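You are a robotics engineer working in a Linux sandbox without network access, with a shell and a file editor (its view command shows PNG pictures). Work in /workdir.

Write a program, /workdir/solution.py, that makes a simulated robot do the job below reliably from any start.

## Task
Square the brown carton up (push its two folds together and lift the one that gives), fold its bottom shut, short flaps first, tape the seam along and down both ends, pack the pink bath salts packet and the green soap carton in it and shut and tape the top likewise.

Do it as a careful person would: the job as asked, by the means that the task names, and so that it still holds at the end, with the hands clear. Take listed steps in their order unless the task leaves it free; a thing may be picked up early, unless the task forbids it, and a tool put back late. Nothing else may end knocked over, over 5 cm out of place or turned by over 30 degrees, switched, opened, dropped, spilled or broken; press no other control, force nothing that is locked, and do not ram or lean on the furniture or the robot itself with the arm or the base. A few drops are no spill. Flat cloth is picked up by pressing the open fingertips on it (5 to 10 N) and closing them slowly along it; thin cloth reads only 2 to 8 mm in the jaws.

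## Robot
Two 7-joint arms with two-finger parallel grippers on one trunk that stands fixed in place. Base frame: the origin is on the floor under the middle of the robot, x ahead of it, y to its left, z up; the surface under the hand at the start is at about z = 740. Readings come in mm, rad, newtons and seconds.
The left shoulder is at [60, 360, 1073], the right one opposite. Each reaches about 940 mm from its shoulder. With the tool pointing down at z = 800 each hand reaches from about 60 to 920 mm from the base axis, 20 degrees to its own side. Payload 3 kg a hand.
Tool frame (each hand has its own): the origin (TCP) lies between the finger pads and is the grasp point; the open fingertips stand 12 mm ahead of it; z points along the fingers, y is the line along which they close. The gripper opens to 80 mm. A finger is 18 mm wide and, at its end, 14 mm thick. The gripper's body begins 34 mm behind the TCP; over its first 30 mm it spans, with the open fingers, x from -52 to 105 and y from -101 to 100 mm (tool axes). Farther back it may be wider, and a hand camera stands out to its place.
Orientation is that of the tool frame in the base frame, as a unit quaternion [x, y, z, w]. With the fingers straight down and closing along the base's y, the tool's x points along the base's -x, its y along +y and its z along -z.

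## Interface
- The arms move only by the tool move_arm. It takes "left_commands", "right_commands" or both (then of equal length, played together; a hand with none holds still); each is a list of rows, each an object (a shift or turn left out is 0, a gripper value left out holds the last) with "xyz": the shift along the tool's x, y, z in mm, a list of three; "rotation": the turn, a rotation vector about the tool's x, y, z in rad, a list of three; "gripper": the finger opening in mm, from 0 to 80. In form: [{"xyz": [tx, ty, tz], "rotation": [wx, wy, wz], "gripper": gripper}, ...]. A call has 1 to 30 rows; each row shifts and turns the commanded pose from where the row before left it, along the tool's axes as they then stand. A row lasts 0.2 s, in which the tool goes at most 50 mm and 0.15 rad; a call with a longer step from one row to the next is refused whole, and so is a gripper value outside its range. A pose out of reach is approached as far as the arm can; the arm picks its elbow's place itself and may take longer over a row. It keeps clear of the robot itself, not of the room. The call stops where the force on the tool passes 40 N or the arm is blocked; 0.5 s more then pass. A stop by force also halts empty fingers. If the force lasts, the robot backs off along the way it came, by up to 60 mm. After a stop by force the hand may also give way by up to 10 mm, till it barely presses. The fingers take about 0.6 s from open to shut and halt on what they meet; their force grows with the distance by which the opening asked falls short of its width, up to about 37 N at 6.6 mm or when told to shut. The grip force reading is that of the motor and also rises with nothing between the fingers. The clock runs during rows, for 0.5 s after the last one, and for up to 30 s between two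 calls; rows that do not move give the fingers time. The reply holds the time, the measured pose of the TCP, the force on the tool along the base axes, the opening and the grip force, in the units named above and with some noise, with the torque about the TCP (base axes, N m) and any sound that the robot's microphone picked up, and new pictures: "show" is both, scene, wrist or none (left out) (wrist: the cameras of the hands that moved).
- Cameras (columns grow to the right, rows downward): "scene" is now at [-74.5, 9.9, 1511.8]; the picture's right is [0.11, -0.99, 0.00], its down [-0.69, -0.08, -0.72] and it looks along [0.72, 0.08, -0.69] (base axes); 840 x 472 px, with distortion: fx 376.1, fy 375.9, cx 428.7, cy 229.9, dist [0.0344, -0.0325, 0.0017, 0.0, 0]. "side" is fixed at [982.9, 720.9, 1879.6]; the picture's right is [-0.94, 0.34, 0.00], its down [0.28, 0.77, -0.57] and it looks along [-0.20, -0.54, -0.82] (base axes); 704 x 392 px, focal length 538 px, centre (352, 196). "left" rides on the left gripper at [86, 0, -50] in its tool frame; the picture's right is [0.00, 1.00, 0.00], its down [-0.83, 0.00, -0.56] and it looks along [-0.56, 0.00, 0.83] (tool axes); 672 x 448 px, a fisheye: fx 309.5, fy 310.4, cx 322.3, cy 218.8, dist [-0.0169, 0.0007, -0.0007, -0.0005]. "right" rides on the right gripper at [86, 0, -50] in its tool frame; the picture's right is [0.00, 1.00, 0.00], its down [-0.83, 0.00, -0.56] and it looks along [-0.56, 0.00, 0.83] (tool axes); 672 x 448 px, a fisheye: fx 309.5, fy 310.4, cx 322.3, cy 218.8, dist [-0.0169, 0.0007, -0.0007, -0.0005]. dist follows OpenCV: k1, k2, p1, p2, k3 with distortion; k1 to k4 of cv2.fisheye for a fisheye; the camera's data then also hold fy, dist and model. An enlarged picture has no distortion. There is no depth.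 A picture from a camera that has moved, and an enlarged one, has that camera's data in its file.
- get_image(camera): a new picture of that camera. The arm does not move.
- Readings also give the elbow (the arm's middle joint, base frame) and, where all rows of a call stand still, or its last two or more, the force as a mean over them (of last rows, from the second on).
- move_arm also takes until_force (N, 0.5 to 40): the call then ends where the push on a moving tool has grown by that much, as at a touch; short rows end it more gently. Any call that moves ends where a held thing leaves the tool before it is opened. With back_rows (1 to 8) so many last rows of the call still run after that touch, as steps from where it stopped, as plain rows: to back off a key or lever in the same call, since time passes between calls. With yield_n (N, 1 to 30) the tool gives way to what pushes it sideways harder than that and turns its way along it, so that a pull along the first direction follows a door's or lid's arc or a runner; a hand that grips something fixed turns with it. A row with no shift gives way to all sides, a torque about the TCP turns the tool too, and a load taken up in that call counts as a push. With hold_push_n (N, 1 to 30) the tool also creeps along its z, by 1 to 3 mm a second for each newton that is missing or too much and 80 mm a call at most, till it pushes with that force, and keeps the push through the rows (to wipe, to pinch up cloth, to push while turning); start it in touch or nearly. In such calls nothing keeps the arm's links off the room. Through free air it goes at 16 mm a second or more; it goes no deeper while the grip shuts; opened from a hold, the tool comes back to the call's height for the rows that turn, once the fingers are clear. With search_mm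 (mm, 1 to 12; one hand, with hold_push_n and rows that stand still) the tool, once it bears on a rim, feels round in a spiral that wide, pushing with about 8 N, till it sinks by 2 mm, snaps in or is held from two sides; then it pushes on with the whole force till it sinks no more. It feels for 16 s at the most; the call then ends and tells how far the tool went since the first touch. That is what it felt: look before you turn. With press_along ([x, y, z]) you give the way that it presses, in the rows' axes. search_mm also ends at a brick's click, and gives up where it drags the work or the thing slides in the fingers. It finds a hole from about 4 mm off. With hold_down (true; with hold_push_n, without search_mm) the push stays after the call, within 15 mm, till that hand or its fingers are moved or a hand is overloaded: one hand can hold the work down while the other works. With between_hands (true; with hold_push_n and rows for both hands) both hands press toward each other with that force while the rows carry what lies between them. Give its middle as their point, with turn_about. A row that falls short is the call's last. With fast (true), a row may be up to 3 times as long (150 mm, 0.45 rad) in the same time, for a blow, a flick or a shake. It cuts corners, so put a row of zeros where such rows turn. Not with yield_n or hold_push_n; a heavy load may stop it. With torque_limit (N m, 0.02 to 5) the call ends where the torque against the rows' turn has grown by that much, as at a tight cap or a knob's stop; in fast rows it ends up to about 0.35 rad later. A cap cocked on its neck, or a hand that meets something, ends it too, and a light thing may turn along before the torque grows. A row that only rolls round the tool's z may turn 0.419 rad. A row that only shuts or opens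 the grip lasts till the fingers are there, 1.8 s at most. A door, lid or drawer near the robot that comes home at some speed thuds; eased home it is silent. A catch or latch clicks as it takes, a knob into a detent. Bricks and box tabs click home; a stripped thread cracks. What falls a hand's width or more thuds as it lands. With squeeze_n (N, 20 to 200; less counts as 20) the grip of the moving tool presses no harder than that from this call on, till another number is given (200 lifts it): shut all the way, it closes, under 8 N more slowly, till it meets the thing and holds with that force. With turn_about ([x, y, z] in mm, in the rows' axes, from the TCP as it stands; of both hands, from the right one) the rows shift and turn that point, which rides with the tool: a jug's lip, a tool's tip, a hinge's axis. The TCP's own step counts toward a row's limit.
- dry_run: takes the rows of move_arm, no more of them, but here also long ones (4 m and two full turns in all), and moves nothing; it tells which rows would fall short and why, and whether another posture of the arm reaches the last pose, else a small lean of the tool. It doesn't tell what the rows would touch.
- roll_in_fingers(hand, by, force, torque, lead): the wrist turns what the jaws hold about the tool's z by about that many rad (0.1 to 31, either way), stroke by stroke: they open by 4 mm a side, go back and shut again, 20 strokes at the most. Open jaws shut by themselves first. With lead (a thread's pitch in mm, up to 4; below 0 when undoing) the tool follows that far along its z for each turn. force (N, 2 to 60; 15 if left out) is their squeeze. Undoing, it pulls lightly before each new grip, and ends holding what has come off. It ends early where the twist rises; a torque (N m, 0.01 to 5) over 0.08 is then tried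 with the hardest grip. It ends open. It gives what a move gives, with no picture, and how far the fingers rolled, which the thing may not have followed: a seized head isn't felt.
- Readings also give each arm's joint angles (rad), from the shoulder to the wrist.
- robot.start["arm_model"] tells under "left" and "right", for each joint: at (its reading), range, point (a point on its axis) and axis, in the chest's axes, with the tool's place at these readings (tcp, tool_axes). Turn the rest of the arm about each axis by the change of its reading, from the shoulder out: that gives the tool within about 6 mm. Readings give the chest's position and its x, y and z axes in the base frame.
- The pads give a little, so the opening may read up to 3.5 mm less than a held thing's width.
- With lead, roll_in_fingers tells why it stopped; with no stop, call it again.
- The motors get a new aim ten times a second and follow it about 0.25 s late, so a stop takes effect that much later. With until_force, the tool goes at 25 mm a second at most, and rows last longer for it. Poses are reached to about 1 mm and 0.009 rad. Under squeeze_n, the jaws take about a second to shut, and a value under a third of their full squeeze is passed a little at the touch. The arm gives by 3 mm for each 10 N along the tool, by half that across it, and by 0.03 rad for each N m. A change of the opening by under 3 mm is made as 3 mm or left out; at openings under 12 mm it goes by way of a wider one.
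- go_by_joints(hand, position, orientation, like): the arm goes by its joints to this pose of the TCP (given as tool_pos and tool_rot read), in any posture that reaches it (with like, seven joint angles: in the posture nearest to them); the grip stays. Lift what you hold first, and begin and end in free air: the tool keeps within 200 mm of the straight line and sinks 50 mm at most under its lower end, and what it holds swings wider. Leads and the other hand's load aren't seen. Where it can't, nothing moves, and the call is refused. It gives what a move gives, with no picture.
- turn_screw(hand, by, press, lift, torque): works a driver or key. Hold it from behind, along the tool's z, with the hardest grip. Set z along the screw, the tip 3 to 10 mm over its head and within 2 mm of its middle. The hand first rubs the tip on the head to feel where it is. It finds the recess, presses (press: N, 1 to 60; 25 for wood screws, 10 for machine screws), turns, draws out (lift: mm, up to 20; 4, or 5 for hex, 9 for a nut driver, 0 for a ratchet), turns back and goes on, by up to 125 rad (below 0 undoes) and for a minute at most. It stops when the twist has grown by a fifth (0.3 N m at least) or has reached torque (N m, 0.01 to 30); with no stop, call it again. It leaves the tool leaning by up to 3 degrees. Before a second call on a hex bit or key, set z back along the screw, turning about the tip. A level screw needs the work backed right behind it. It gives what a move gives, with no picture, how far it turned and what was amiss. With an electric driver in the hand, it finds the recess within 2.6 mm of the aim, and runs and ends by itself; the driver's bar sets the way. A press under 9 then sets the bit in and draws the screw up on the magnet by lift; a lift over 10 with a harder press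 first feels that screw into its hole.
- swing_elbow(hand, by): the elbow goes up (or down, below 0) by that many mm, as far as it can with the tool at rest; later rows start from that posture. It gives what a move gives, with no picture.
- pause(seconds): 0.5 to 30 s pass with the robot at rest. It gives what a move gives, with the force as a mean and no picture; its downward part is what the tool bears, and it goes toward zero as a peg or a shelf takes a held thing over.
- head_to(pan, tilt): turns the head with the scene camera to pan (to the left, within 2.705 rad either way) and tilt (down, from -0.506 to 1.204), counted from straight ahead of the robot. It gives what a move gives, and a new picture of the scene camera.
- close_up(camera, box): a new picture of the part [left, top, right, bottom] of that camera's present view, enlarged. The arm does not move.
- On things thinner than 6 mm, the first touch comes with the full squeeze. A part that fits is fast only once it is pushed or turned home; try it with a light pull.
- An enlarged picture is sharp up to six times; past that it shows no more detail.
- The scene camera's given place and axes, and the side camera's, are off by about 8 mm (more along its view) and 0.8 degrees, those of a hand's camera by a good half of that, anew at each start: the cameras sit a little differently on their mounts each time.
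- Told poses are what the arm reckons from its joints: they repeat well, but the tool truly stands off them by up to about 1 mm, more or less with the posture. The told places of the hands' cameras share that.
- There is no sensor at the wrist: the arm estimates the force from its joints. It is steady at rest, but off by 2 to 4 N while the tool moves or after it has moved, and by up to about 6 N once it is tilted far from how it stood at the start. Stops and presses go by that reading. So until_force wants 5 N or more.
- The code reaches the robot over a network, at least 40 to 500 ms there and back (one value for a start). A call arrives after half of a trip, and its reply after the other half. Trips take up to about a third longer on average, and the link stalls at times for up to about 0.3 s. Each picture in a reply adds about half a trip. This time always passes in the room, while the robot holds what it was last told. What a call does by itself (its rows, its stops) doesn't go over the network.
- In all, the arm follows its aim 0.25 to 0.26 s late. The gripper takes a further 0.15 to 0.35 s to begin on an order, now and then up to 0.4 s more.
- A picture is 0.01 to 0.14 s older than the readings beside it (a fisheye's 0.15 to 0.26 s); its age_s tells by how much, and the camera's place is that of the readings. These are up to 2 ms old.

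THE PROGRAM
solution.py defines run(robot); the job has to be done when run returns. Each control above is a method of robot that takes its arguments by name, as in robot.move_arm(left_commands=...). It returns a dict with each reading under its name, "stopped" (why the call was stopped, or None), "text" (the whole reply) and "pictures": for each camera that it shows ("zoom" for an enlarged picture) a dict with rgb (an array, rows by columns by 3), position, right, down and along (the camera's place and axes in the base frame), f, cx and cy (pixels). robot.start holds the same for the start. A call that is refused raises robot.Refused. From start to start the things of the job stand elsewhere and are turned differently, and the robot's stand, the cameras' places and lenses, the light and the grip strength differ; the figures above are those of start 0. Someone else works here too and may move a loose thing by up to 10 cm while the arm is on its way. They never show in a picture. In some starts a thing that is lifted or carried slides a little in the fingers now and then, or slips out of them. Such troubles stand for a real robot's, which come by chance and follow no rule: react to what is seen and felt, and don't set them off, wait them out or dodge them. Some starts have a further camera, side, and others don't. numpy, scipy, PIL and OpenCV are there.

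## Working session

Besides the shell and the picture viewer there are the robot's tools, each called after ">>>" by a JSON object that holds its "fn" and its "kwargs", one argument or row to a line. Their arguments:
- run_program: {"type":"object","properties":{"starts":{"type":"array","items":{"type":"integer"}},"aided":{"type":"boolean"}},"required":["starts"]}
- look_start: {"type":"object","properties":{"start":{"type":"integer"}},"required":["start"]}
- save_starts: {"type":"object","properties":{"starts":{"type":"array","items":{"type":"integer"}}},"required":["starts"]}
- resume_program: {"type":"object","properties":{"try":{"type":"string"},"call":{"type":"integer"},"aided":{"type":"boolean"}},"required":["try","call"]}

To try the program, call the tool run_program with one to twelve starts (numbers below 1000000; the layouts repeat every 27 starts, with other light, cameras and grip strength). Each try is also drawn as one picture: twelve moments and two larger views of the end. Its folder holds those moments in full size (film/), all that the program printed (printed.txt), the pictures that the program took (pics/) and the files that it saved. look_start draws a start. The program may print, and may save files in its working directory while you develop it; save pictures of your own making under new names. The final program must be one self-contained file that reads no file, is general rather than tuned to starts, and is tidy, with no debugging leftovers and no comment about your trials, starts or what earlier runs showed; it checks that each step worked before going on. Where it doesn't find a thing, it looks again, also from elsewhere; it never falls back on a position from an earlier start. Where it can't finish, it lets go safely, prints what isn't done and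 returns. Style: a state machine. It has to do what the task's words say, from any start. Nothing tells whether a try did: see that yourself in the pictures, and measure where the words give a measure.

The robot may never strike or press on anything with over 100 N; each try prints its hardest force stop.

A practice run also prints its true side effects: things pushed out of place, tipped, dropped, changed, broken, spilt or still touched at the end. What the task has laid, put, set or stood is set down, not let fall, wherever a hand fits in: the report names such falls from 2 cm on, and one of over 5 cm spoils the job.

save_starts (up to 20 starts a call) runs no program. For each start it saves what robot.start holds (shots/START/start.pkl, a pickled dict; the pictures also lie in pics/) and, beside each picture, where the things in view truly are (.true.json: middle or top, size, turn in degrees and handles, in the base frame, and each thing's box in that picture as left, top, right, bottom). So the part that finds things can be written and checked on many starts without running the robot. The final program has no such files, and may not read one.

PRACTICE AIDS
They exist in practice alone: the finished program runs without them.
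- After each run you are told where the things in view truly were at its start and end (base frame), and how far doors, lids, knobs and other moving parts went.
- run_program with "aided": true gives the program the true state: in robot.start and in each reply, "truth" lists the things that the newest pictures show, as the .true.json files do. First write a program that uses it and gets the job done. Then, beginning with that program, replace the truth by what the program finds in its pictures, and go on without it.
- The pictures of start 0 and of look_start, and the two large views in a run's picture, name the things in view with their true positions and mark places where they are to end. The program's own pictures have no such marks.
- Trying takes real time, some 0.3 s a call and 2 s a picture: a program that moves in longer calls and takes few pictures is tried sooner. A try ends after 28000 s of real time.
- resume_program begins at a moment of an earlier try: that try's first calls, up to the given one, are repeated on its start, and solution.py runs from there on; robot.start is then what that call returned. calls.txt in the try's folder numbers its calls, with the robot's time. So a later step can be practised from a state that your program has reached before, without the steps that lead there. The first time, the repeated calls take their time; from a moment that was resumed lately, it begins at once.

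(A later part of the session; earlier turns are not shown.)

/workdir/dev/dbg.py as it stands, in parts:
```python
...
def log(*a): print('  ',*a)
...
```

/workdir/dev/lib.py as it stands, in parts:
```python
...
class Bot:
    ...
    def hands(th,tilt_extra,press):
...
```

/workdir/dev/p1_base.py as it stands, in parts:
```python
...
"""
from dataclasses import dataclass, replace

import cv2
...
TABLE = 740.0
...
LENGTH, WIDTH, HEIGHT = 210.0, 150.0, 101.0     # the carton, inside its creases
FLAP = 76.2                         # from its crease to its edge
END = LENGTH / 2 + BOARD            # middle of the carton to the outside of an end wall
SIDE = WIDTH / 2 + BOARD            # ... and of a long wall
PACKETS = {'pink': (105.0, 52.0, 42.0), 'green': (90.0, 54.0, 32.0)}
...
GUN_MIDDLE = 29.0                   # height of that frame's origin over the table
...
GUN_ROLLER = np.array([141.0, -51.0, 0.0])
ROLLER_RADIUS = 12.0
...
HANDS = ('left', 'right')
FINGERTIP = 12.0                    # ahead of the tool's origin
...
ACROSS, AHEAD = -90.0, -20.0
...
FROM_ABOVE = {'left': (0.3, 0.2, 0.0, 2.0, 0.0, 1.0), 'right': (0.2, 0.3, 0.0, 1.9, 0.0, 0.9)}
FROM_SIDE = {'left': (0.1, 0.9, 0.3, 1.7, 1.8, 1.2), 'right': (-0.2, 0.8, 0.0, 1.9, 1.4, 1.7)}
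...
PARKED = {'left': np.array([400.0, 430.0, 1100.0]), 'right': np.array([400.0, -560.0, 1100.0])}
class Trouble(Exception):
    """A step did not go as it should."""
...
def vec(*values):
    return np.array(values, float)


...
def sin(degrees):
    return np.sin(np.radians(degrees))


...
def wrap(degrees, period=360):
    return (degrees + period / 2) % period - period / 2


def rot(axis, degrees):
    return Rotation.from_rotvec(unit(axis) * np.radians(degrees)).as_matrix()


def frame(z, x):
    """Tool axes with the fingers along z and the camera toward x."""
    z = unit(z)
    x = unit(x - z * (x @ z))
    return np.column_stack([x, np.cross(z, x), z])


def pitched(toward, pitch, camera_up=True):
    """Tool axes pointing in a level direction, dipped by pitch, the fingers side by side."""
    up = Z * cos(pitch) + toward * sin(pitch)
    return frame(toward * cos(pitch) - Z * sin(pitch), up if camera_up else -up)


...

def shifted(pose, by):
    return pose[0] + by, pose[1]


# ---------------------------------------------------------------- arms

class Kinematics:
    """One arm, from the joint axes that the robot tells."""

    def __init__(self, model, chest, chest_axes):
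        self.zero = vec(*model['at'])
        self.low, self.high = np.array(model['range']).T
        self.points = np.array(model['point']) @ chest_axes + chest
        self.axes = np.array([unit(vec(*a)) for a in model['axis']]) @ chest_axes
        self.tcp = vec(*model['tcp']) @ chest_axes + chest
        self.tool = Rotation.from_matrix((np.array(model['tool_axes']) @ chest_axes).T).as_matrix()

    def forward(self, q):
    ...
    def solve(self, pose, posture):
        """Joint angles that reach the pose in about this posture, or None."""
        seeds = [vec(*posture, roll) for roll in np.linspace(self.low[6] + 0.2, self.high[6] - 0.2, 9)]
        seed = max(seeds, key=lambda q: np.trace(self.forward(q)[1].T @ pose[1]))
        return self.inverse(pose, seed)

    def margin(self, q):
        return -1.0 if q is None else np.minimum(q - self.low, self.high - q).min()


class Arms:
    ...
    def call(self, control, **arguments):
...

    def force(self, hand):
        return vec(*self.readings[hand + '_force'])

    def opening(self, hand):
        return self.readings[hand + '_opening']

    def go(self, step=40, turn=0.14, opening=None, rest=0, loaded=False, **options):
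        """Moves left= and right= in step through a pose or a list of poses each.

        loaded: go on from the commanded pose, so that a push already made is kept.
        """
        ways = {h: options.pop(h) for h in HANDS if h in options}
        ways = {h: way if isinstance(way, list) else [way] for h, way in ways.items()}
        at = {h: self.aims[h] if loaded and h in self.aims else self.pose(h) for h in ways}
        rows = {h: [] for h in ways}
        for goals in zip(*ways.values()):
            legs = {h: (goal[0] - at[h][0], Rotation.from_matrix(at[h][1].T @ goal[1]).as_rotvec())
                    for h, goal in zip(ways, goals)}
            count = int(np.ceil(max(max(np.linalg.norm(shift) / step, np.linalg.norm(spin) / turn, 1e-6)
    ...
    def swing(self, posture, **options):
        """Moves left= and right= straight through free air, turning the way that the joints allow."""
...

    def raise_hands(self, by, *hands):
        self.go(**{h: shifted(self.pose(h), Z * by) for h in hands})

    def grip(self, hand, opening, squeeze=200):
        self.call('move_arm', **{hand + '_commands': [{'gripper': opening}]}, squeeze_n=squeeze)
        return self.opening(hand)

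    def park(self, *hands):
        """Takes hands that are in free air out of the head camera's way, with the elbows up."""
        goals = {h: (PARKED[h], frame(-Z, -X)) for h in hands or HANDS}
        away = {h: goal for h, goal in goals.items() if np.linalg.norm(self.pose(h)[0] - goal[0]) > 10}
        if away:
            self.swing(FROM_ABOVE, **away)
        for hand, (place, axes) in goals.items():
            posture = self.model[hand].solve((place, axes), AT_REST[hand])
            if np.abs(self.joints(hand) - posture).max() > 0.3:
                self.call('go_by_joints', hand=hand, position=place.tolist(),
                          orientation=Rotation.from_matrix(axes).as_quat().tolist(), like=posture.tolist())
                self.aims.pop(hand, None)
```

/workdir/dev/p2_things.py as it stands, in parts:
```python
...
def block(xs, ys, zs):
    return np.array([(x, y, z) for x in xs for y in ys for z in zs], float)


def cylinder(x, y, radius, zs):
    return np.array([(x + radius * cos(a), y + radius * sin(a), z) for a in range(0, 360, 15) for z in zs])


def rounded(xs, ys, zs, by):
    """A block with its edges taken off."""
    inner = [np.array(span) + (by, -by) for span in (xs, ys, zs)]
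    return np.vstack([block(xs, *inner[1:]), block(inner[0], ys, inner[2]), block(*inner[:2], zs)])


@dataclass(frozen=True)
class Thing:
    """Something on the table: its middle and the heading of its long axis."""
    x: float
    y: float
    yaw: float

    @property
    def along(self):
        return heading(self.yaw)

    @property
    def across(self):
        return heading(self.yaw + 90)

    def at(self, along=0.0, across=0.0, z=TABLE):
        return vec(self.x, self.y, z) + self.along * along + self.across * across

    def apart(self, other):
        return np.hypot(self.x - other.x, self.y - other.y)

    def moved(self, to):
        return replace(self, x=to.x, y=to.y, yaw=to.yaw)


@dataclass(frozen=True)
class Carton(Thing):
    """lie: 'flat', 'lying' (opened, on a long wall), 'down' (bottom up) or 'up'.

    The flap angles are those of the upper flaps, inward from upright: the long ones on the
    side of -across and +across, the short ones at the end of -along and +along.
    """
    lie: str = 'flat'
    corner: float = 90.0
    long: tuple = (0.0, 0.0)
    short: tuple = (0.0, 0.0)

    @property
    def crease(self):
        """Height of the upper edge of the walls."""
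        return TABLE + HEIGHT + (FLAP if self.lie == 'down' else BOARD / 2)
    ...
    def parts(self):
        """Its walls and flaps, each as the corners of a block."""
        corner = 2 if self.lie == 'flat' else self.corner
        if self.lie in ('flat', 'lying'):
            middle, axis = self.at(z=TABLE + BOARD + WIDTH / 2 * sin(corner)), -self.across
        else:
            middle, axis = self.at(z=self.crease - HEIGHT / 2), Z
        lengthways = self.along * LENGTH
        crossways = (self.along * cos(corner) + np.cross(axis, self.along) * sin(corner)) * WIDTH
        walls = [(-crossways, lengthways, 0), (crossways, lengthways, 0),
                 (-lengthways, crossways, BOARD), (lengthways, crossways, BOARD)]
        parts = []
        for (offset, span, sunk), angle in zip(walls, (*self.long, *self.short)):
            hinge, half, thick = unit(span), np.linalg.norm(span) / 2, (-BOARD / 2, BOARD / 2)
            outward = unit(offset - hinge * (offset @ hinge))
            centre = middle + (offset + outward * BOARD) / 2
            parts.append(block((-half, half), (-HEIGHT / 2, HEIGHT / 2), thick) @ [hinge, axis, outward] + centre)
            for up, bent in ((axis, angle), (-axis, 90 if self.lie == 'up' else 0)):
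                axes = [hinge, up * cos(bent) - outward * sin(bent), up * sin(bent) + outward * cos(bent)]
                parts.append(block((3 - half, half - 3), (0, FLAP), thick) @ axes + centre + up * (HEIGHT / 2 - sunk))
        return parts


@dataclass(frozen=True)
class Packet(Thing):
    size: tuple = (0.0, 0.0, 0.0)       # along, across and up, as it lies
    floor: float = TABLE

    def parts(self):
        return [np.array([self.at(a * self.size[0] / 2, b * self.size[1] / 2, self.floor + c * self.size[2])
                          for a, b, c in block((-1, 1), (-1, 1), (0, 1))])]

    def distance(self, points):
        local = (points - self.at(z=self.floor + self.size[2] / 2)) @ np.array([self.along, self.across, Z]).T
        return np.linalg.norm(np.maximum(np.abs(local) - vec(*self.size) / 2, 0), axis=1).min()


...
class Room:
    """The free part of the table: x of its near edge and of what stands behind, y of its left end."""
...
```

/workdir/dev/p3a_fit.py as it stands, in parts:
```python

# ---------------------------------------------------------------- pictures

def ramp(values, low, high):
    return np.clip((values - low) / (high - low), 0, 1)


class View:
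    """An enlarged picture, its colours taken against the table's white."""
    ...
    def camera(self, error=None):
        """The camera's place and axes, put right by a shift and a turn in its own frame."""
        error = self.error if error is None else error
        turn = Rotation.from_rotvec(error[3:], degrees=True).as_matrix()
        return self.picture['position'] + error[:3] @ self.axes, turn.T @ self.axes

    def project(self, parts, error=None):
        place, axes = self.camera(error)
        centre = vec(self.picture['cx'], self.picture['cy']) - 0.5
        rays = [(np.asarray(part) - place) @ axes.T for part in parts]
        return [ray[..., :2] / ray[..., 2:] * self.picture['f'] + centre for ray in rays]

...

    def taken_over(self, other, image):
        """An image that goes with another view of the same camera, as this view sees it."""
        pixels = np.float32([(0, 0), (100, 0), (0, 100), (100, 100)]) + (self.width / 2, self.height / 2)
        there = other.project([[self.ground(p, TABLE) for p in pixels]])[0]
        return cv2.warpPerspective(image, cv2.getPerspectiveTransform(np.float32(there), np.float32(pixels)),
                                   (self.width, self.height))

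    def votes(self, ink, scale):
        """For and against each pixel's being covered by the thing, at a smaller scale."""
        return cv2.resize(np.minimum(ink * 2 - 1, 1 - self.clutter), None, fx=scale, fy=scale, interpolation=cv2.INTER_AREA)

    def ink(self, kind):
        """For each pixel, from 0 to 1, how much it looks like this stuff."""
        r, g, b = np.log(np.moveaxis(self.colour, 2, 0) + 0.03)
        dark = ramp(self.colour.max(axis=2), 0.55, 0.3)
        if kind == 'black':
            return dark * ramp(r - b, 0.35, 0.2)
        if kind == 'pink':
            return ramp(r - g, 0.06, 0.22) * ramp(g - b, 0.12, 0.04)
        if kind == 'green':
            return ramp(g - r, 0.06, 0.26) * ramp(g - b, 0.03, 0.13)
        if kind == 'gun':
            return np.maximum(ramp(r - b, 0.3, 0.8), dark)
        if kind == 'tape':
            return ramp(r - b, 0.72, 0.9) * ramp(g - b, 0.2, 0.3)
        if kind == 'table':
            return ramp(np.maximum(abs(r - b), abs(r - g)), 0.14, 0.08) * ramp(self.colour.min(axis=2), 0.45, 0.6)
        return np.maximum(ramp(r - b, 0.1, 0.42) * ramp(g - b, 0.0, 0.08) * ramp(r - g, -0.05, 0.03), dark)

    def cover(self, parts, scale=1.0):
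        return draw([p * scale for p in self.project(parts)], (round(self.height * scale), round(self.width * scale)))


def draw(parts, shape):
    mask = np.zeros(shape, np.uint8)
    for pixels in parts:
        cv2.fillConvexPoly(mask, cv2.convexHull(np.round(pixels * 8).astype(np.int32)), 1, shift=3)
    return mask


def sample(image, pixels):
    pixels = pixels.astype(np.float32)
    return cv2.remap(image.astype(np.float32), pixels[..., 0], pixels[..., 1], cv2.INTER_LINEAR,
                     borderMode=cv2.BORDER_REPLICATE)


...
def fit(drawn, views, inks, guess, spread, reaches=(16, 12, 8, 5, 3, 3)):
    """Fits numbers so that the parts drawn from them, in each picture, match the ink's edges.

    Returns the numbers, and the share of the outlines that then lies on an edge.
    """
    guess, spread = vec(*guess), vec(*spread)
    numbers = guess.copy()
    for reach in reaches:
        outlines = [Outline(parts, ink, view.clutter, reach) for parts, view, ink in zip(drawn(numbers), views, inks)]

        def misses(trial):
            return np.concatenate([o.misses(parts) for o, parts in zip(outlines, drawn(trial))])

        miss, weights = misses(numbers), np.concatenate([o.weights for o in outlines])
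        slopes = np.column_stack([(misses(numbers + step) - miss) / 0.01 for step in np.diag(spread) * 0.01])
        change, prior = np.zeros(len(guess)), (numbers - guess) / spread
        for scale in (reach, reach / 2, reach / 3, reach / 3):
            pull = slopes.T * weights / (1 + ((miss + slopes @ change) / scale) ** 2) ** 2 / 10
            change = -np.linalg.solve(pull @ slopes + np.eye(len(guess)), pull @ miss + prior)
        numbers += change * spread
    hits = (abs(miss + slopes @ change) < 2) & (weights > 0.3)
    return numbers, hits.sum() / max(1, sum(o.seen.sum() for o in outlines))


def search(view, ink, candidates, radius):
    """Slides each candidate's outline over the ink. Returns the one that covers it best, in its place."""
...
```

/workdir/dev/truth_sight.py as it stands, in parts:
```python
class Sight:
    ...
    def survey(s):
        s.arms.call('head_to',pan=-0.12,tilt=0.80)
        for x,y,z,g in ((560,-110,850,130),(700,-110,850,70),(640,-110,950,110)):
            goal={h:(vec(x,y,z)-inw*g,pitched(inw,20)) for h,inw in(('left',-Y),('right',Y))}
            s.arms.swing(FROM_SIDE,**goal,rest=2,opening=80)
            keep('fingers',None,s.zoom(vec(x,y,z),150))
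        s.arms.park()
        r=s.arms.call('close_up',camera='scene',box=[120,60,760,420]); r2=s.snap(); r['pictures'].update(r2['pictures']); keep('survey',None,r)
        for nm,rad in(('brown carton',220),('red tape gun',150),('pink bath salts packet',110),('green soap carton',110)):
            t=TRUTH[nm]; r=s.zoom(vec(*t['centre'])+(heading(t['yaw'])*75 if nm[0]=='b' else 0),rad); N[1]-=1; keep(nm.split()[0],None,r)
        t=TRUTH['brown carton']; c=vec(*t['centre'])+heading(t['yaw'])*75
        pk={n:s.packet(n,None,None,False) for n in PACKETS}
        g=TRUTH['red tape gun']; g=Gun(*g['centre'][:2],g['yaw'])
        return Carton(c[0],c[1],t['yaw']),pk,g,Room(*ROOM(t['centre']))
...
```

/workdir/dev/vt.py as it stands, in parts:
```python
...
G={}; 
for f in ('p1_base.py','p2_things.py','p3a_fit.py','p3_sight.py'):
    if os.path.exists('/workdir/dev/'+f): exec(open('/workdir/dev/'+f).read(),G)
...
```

```bash
cd /workdir/dev; python3 - <<'E'
s=open('p1_base.py').read()
s=s.replace("from dataclasses import dataclass, replace\n","from collections import Counter\nfrom dataclasses import dataclass, replace\n")
s=s.replace('''def shifted(pose, by):
    return pose[0] + by, pose[1]
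''','''def shifted(pose, by):
    return pose[0] + by, pose[1]


def backed(pose, by):
    """The pose drawn back along the fingers."""
    return shifted(pose, -pose[1][:, 2] * by)


def within(pose, other):
    """The other pose in this one's frame."""
    return pose[1].T @ (other[0] - pose[0]), pose[1].T @ other[1]


def placed(parts, pose):
    return [part @ pose[1].T + pose[0] for part in parts]
''')
s=s.replace('''    def margin(self, q):
        return -1.0 if q is None else np.minimum(q - self.low, self.high - q).min()
''','''    def margin(self, pose, posture):
        """How far, in rad, the joints stay from their limits at this pose; below 0 if it is out of reach."""
        q = self.solve(pose, posture)
        return -1.0 if q is None else np.minimum(q - self.low, self.high - q).min()
''')
s=s.replace('''    def force(self, hand):
        return vec(*self.readings[hand + '_force'])

''','')
s=s.replace('''    def go(self, step=40, turn=0.14, opening=None, rest=0, loaded=False, **options):
        """Moves left= and right= in step through a pose or a list of poses each.

        loaded: go on from the commanded pose, so that a push already made is kept.
        """''','''    def margin(self, hand, pose):
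        return self.model[hand].margin(pose, FROM_ABOVE[hand])

    def is_parked(self, hand):
        return np.linalg.norm(self.pose(hand)[0] - PARKED[hand]) < 10

    def go(self, step=40, turn=0.14, opening=None, rest=0, loaded=False, **options):
        """Moves left= and right= in step through a pose or a list of poses each.

        loaded: go on from the commanded pose, so that a push already made is kept.
        """''')
s=s.replace('''    def raise_hands(self, by, *hands):
        self.go(**{h: shifted(self.pose(h), Z * by) for h in hands})
''','''    def raise_hands(self, by, *hands):
        self.go(**{h: shifted(self.pose(h), Z * by) for h in hands})

    def lower(self, hand, pose, leeway):
        """Sets a held thing down at a pose, or up to leeway above it if it bears sooner."""
        try:
            self.go(**{hand: pose}, step=6, rest=1, until_force=10)
        except Trouble:
            if np.linalg.norm(self.pose(hand)[0] - pose[0]) > leeway:
                raise
''')
s=s.replace("away = {h: goal for h, goal in goals.items() if np.linalg.norm(self.pose(h)[0] - goal[0]) > 10}","away = {h: goal for h, goal in goals.items() if not self.is_parked(h)}")
open('p1_base.py','w').write(s)

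s=open('p2_things.py').read()
a=s.index("@dataclass(frozen=True)\nclass Packet"); b=s.index("@dataclass(frozen=True)\nclass Room")
s=s[:a]+'''@dataclass(frozen=True)
class Packet(Thing):
    size: tuple = (0.0, 0.0, 0.0)       # along, across and up, as it lies

    @property
    def pose(self):
        return self.at(z=TABLE + self.size[2] / 2), rot(Z, self.yaw)

    @property
    def shape(self):
        return [block(*[(-side / 2, side / 2) for side in self.size])]

    def parts(self):
        return placed(self.shape, self.pose)

    def lies(self):
        short, middle, long = sorted(self.size)
        return [replace(self, size=size) for size in ((long, middle, short), (long, short, middle), (middle, short, long))]

    def distance(self, points):
        place, axes = self.pose
        return np.linalg.norm(np.maximum(np.abs((points - place) @ axes) - vec(*self.size) / 2, 0), axis=1).min()


@dataclass(frozen=True)
class Gun(Thing):
    plate_up: bool = False

    shape = [rounded((-153, -24), (-28, -7), (-15, 16), 2.7),       # handle
             cylinder(35, 10.5, 54.5, (-24.5, 24.5)),               # roll
             cylinder(*GUN_ROLLER[:2], ROLLER_RADIUS, (-24, 25))]

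    @property
    def pose(self):
        side = -1 if self.plate_up else 1
        return self.at(z=TABLE + GUN_MIDDLE), np.column_stack([self.along, self.across * side, Z * side])

    def parts(self):
        return placed(self.shape, self.pose)

    def lies(self):
        return [replace(self, plate_up=up) for up in (False, True)]


'''+s[b:]
s=s.replace('''        return parts


@dataclass(frozen=True)
class Packet''','''        return parts

    def lies(self):
        return ([Carton(self.x, self.y, self.yaw, lie) for lie in ('flat', 'lying')]
                + [replace(self, lie=lie, corner=90) for lie in ('down', 'up')])

    def bulk(self):
        """A block round it, with room for spread flaps."""
        if self.lie in ('flat', 'lying'):
            return Packet(self.x, self.y, self.yaw, (LENGTH + WIDTH, HEIGHT + 2 * FLAP, 8 if self.lie == 'flat' else WIDTH))
        return Packet(self.x, self.y, self.yaw, (2 * END + 2 * FLAP * sin(-min(*self.short, 0)),
                                                 2 * SIDE + 2 * FLAP * sin(-min(*self.long, 0)), self.crease + FLAP - TABLE))


@dataclass(frozen=True)
class Packet''')
s=s.replace('''    def moved(self, to):
        return replace(self, x=to.x, y=to.y, yaw=to.yaw)
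''','''    def is_at(self, spot, distance, angle):
        return self.apart(spot) < distance and abs(wrap(self.yaw - spot.yaw)) < angle

    def moved(self, to):
        return replace(self, x=to.x, y=to.y, yaw=to.yaw)
''')
s=s.replace('''@dataclass(frozen=True)
class Thing:''','''def hand_parts(opening):
    """A hand's body, its camera and its fingers, in the tool's frame."""
    return [block((-25, 31), (-101, 101), (-110, -34)), block((31, 113), (-13, 13), (-85, -47)),
            *(block((-9, 9), (side * opening / 2, side * (opening / 2 + 14)), (-34, FINGERTIP)) for side in (-1, 1))]


@dataclass(frozen=True)
class Thing:''')
open('p2_things.py','w').write(s)

s=open('p3a_fit.py').read()
a=s.index("    def taken_over"); b=s.index("    def votes")
s=s[:a]+'''    def plan_to_picture(self):
        """The homography from a plan of the table, in cells of 2 mm counted from PLAN_CORNER."""
        cells = np.float32([(300, 150), (600, 150), (300, 350), (600, 350)])
        pixels = self.project([np.c_[PLAN_CORNER + 2 * cells[:, ::-1], [TABLE] * 4]])[0]
        return cv2.getPerspectiveTransform(cells, np.float32(pixels))

    def ignore(self, parts):
        self.clutter = np.maximum(self.clutter, cv2.dilate(self.cover(parts), np.ones((9, 9))))

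    def brightening(self, lines):
        """The mean point at which these lines, run side by side, step from dark to bright."""
        blue = np.log(sample(self.colour[..., 2], self.project([np.array(lines)])[0]) + 0.03)
        steps = np.tanh((blue[:, 6:] - blue[:, :-6]) / 0.4).mean(axis=0)
        return np.mean(lines, axis=0)[3 + np.argmax(steps)]

'''+s[b:]
s=s.replace('''def ramp(values, low, high):
    return np.clip((values - low) / (high - low), 0, 1)
''','''PLAN_CORNER, PLAN_CELLS = vec(300, -900), (900, 900)


def ramp(values, low, high):
    return np.clip((values - low) / (high - low), 0, 1)


def table_white(colours):
    order = np.argsort(colours[:, 2])
    return np.median(colours[order[len(order) * 6 // 10:len(order) * 9 // 10]], axis=0)
''')
a=s.index("        if kind == 'pink':"); b=s.index("    def cover")
s=s[:a]+'''        if kind == 'gun':
            return np.maximum(ramp(r - b, 0.3, 0.8), dark)
        if kind == 'carton':
            return np.maximum(ramp(r - b, 0.1, 0.42) * ramp(g - b, 0.0, 0.08) * ramp(r - g, -0.05, 0.03), dark)
        ink = {'pink': ramp(r - g, 0.06, 0.22) * ramp(g - b, 0.12, 0.04),
               'green': ramp(g - r, 0.04, 0.18) * ramp(g - b, 0.0, 0.08)}[kind]
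        return cv2.morphologyEx(ink, cv2.MORPH_CLOSE, np.ones((7, 7)))      # over the white print

'''+s[b:]
s=s.replace("hits = (abs(miss + slopes @ change) < 2) & (weights > 0.3)","hits = (abs(miss + slopes @ change) < 2.5) & (weights > 0.3)")
open('p3a_fit.py','w').write(s)
E
cat > p3_sight.py <<'E'


class Sight:
    """Finds things with the head camera, which is first put right by looking at the hands."""

    PAN = -0.12
    # Black parts of a hand, in the tool's frame: its camera's housing and a finger pad at full opening.
    HOUSING = block(*[(-11.65, 11.65)] * 3) @ rot(Y, -34).T + vec(93.0, 0, -65.9)
    PAD = rounded((-9.2, 9.2), (40.5, 50.0), (-5.3, 11.3), 1.5)

    def __init__(self, arms):
        self.arms = arms
        self.pan = self.head = self.white = None
        self.error = np.zeros(6)                            # of the head camera's mount
        self.backdrop = np.zeros(PLAN_CELLS, np.float32)    # a plan of what misleads
        self.seen = {}                                      # each thing as it was last seen

    # ---- taking pictures

    def turn_head(self, pan):
        if pan != self.pan:
            self.pan, self.head = pan, self.arms.call('head_to', pan=pan, tilt=0.8)['pictures']['scene']
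        if self.white is None:
            spots = block(np.arange(600, 820, 10), np.arange(-500, 300, 10), (TABLE,))
            columns, rows = View(self.head, 1).project([spots])[0].astype(int).T
            self.white = table_white(self.head['rgb'][rows, columns])

    def close_up(self, camera, box):
        return self.arms.call('close_up', camera=camera, box=[int(v) for v in box])['pictures']['zoom']

    def view(self, parts, margin):
        """An enlarged picture from the head that holds these parts, with a margin in mm."""
        head, points = View(self.head, 1), np.vstack(parts)
        pixels = head.project([points])[0]
        margin = margin * self.head['f'] / np.linalg.norm(points.mean(axis=0) - self.head['position'])
        low, high = pixels.min(axis=0) - margin, pixels.max(axis=0) + margin
        half = np.maximum((high - low) / 2, (90, 50))
        half = np.maximum(half, half[::-1] * (1.2, 0.4))
        size = vec(head.width, head.height)
        middle = np.clip((low + high) / 2, 40, size - 40)
        view = View(self.close_up('scene', np.clip([middle - half, middle + half], 0, size).ravel()), self.white, self.error)
        view.clutter = cv2.warpPerspective(self.backdrop, view.plan_to_picture(), (view.width, view.height))
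        return view

    def overview(self):
        return self.view([block((430, 1300), (-760, 560), (TABLE,))], 0)

    def hand_view(self, hand, pose, box):
        """An enlarged picture from a parked hand, which goes to this pose for it."""
        above = vec(*pose[0][:2], max(pose[0][2], 1080)), pose[1]
        self.arms.swing(FROM_ABOVE, **{hand: above}, opening=80)
        self.arms.go(**{hand: pose}, rest=3)
        picture = self.close_up(hand, box)
        self.arms.go(**{hand: above})
        self.arms.park(hand)
        return View(picture, table_white(picture['rgb'][::4, ::4].reshape(-1, 3)))

    # ---- getting to know the room

    def calibrate(self):
        """Shows the hands to the head camera, and fits how that sits on its mount."""
        shots = []
        for middle, apart in ((vec(560, -110, 850), 130), (vec(700, -110, 850), 70), (vec(640, -110, 950), 110)):
            self.arms.swing(FROM_SIDE, opening=80, rest=2, **{
                hand: (middle - inward * apart, pitched(inward, 20)) for hand, inward in zip(HANDS, (-Y, Y))})
            marks = [mark for pose in map(self.arms.pose, HANDS)
                     for mark in placed([self.HOUSING, self.PAD * (1, np.sign(pose[1][0, 1]), 1)], pose)]
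            shots.append((self.view([block(*zip(middle - (0, 195, 0), middle + (0, 195, 130)))], 30), marks))
        self.arms.park()
        views = [view for view, _ in shots]
        inks = [view.ink('black') for view in views]

        def drawn(error):
            return [view.project(marks, error) for view, marks in shots]

        reach = 110
        scores = sum(cv2.matchTemplate(np.pad(ink * 2 - 1, reach, constant_values=-1).astype(np.float32),
                                       draw(parts, ink.shape).astype(np.float32), cv2.TM_CCORR)
                     for ink, parts in zip(inks, drawn(np.zeros(6))))
        down, right = np.array(np.unravel_index(np.argmax(scores), scores.shape)) - reach
        turn = np.degrees(vec(down, -right, 0)) / np.mean([view.picture['f'] for view in views])
        error, match = fit(drawn, views, inks, (0, 0, 0, *turn), (8, 8, 8, 1, 1, 1), (24, 16, 12, 8, 5, 3, 3))
        if match < 0.6:
            raise Trouble('the hands were not recognised in the pictures')
        self.error = error

    def survey(self):
        """Finds the things of the job and the free part of the table."""
        self.turn_head(self.PAN)
        self.backdrop[:] = 0
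        self.calibrate()
        wide = self.overview()
        near = wide.brightening([[(x, y, TABLE) for x in range(340, 660, 3)] for y in range(-250, 330, 10)])[0] + 20
        left = wide.brightening([[(near + x, y, TABLE) for y in range(680, 300, -3)] for x in range(10, 250, 10)])[1]
        x, y = PLAN_CORNER[:, None, None] + 2 * np.indices(PLAN_CELLS)
        self.backdrop[(x < near - 30) | (y > left + 10)] = 1
        middle = near + 200, -100
        anywhere = {'carton': Carton(*middle, ACROSS), 'gun': Gun(*middle, 0),
                    **{name: Packet(*middle, 0, size) for name, size in PACKETS.items()}}
        for name, thing in anywhere.items():
            wide.ignore(self.find(name, thing, known=False).parts())
        strange = np.float32((wide.ink('carton') > 0.4) & (wide.clutter == 0))
        strange = cv2.warpPerspective(strange, np.linalg.inv(wide.plan_to_picture()), PLAN_CELLS)
        self.backdrop = np.maximum(self.backdrop, cv2.dilate(strange, np.ones((3, 3))))
        behind = (cv2.erode(strange, np.ones((3, 3))) > 0.5) & (x > near + 250) & (abs(y + 30) < 280)
        return Room(near, x[behind].min(initial=1100) - 45, left)

    # ---- finding things

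    def find(self, name, thing, known=True):
        """Looks for a thing where it should be, then all over the table, then from elsewhere."""
        for view, guess in self.leads(name, thing, known):
            found, match = self.match(name, view, guess)
            if match < 0.75:
                found, match = max([(found, match)] + [self.match(name, view, lie) for lie in guess.lies() if lie != guess],
                                   key=lambda result: result[1])
            if match > 0.5:
                self.seen[name] = found
                return found
        raise Trouble(f'the {name} was not found')

    def leads(self, name, thing, known):
        """Pictures in which the thing may be, each with a guess at its place."""
        def plain(view):
            for other in {'carton', 'gun'} & set(self.seen) - {name}:
                view.ignore(self.seen[other].parts())
            return view

        def spotted(view):
            turns = range(-180, 180, 10) if name == 'gun' else range(-90, 90, 10)
            lies = thing.lies() if known else [thing]
            return search(plain(view), view.ink(name), [replace(lie, yaw=thing.yaw + t) for lie in lies for t in turns], 800)

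        self.turn_head(self.PAN)
        if known:
            yield plain(self.view(thing.parts(), 50)), thing
        for pan in (self.PAN, self.PAN + 0.4, self.PAN - 0.4):
            self.turn_head(pan)
            guess = spotted(self.overview())
            yield plain(self.view(guess.parts(), 50)), guess
        for hand, y in (('left', 150), ('right', -400)):
            if self.arms.is_parked(hand):
                view = self.hand_view(hand, (vec(600, y, 1120), frame(-Z, -X)), (110, 40, 540, 360))
                yield view, spotted(view)

    @staticmethod
    def refine(view, ink, thing, **spreads):
        """Fits a thing's place, and further fields given with their uncertainty. Returns it and the match."""
        spreads = {'x': 10, 'y': 10, 'yaw': 6, **spreads}
        sizes = [np.size(getattr(thing, name)) for name in spreads]

        def built(numbers):
            values = np.split(numbers, np.cumsum(sizes)[:-1])
            return replace(thing, **{name: tuple(v) if len(v) > 1 else v[0] for name, v in zip(spreads, values)})

        numbers, match = fit(lambda n: [view.project(built(n).parts())], [view], [ink],
                             np.hstack([getattr(thing, name) for name in spreads]),
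                             np.repeat(list(spreads.values()), sizes))
        return built(numbers), match

    def match(self, name, view, guess):
        """The thing near the guess that fits the picture best, and the share of its outline that fits."""
        ink = view.ink(name)
        turns = range(-90, 90, 10) if name in PACKETS else range(-24, 25, 6)
        guesses = [replace(guess, yaw=guess.yaw + turn) for turn in turns]
        if name == 'carton' and guess.lie == 'lying':
            guesses = [replace(g, corner=corner) for g in guesses for corner in range(30, 111, 20)]
        thing = search(view, ink, guesses, 130)
        thing = search(view, ink, [replace(thing, yaw=thing.yaw + turn) for turn in (-3, 0, 3)], 15)
        if name != 'carton' or thing.lie == 'flat':
            return self.refine(view, ink, thing)
        if thing.lie == 'lying':
            return self.refine(view, ink, thing, corner=10)
        carton, _ = self.refine(view, ink, thing, corner=2, long=10, short=10)
        votes = view.votes(ink, 0.5)
        per_degree = (view.picture['f'] / 2000) ** 2 * 2
        for pair in ('long', 'short'):
            for i, likely in enumerate(getattr(guess, pair)):
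                def bent(angle):
                    return replace(carton, **{pair: tuple(angle if k == i else a for k, a in enumerate(getattr(carton, pair)))})

                carton = bent(max((likely, *range(-40, 91, 5)), key=lambda angle: (
                    (view.cover(bent(angle).parts(), 0.5) * votes).sum() - per_degree * abs(angle - likely))))
        return self.refine(view, ink, carton, corner=2, long=5, short=5)

    def glimpse(self, carton, hidden):
        """The carton, where it has shifted a little and these parts hide some of it."""
        view = self.view(carton.parts(), 30)
        view.ignore(hidden)
        found, match = self.refine(view, view.ink('carton'), carton)
        return found if match > 0.6 else carton

    def in_hand(self, hand, name, thing, hold, spread):
        """A held thing's pose in the tool's frame. It may have slid along the pads and tilted between them."""
        place, axes = pose = self.arms.pose(hand)

        def slid(numbers):
            tilt = rot(Y, numbers[2])
            return tilt @ hold[0] + vec(numbers[0], 0, numbers[1]), tilt @ hold[1]

        def parts(numbers):
            return placed(placed(thing.shape, slid(numbers)), pose)

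        view = self.view(parts((0, 0, 0)), 50)
        view.ignore(placed(hand_parts(self.arms.opening(hand)), pose))
        ink = view.ink(name)
        results = [fit(lambda n: [view.project(parts(n))], [view], [ink], np.multiply(spread, start), spread)
                   for start in [(0, 0, 0), *np.eye(3) * 2, *np.eye(3) * -2]]
        numbers, match = max(results, key=lambda result: result[1] + 0.1 * (result is results[0]))
        if match < 0.4:
            raise Trouble(f'the {name} is not seen in the hand as it should be')
        return slid(numbers)

    # ---- checking the work

    def lies_inside(self, name, carton):
        """Whether a packet's colour shows through the carton's open top."""
        mouth = [placed([block((-END, END), (-SIDE, SIDE), (0,))], (carton.at(z=carton.crease), rot(Z, carton.yaw)))[0]]
        view = self.view(carton.parts(), 30)
        scale = view.picture['f'] / np.linalg.norm(carton.at() - view.camera()[0])
        return (view.ink(name) * view.cover(mouth)).sum() / scale ** 2 > 400

    @staticmethod
    def tape_length(view, start, way, sideways, length):
        """How far tape runs, unbroken, on both sides of a line: it differs from the board beside it."""
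        runs = np.arange(4, length, 2)
        colours = {aside: np.log(sample(view.colour, view.project([start + np.outer(runs, way) + sideways * aside])[0][None])[0] + 0.03)
                   for aside in (-45, -9, 9, 45)}
        bare = [np.linalg.norm(colours[9 * side] - colours[45 * side], axis=1) < 0.2 for side in (-1, 1)]
        broken = np.convolve(bare[0] | bare[1], np.ones(4), 'valid') == 4
        return runs[np.argmax(broken)] if broken.any() else length

    def tape(self, box):
        """The length of the tape down the near end, along the seam, and down the far end."""
        head = self.view(box.parts(), 30)
        hand = self.hand_view('right', (box.at(END, z=box.lid + 80), frame(-Z, box.along)), (170, 100, 480, 330))
        near, far = box.at(-END, z=box.lid), box.at(END, z=box.lid)
        return (self.tape_length(head, near, -Z, box.across, 90),
                self.tape_length(head, near, box.along, box.across, 2 * END - 4),
                self.tape_length(hand, far, -Z, box.across, 90))
E
```

```text
(no output)
```

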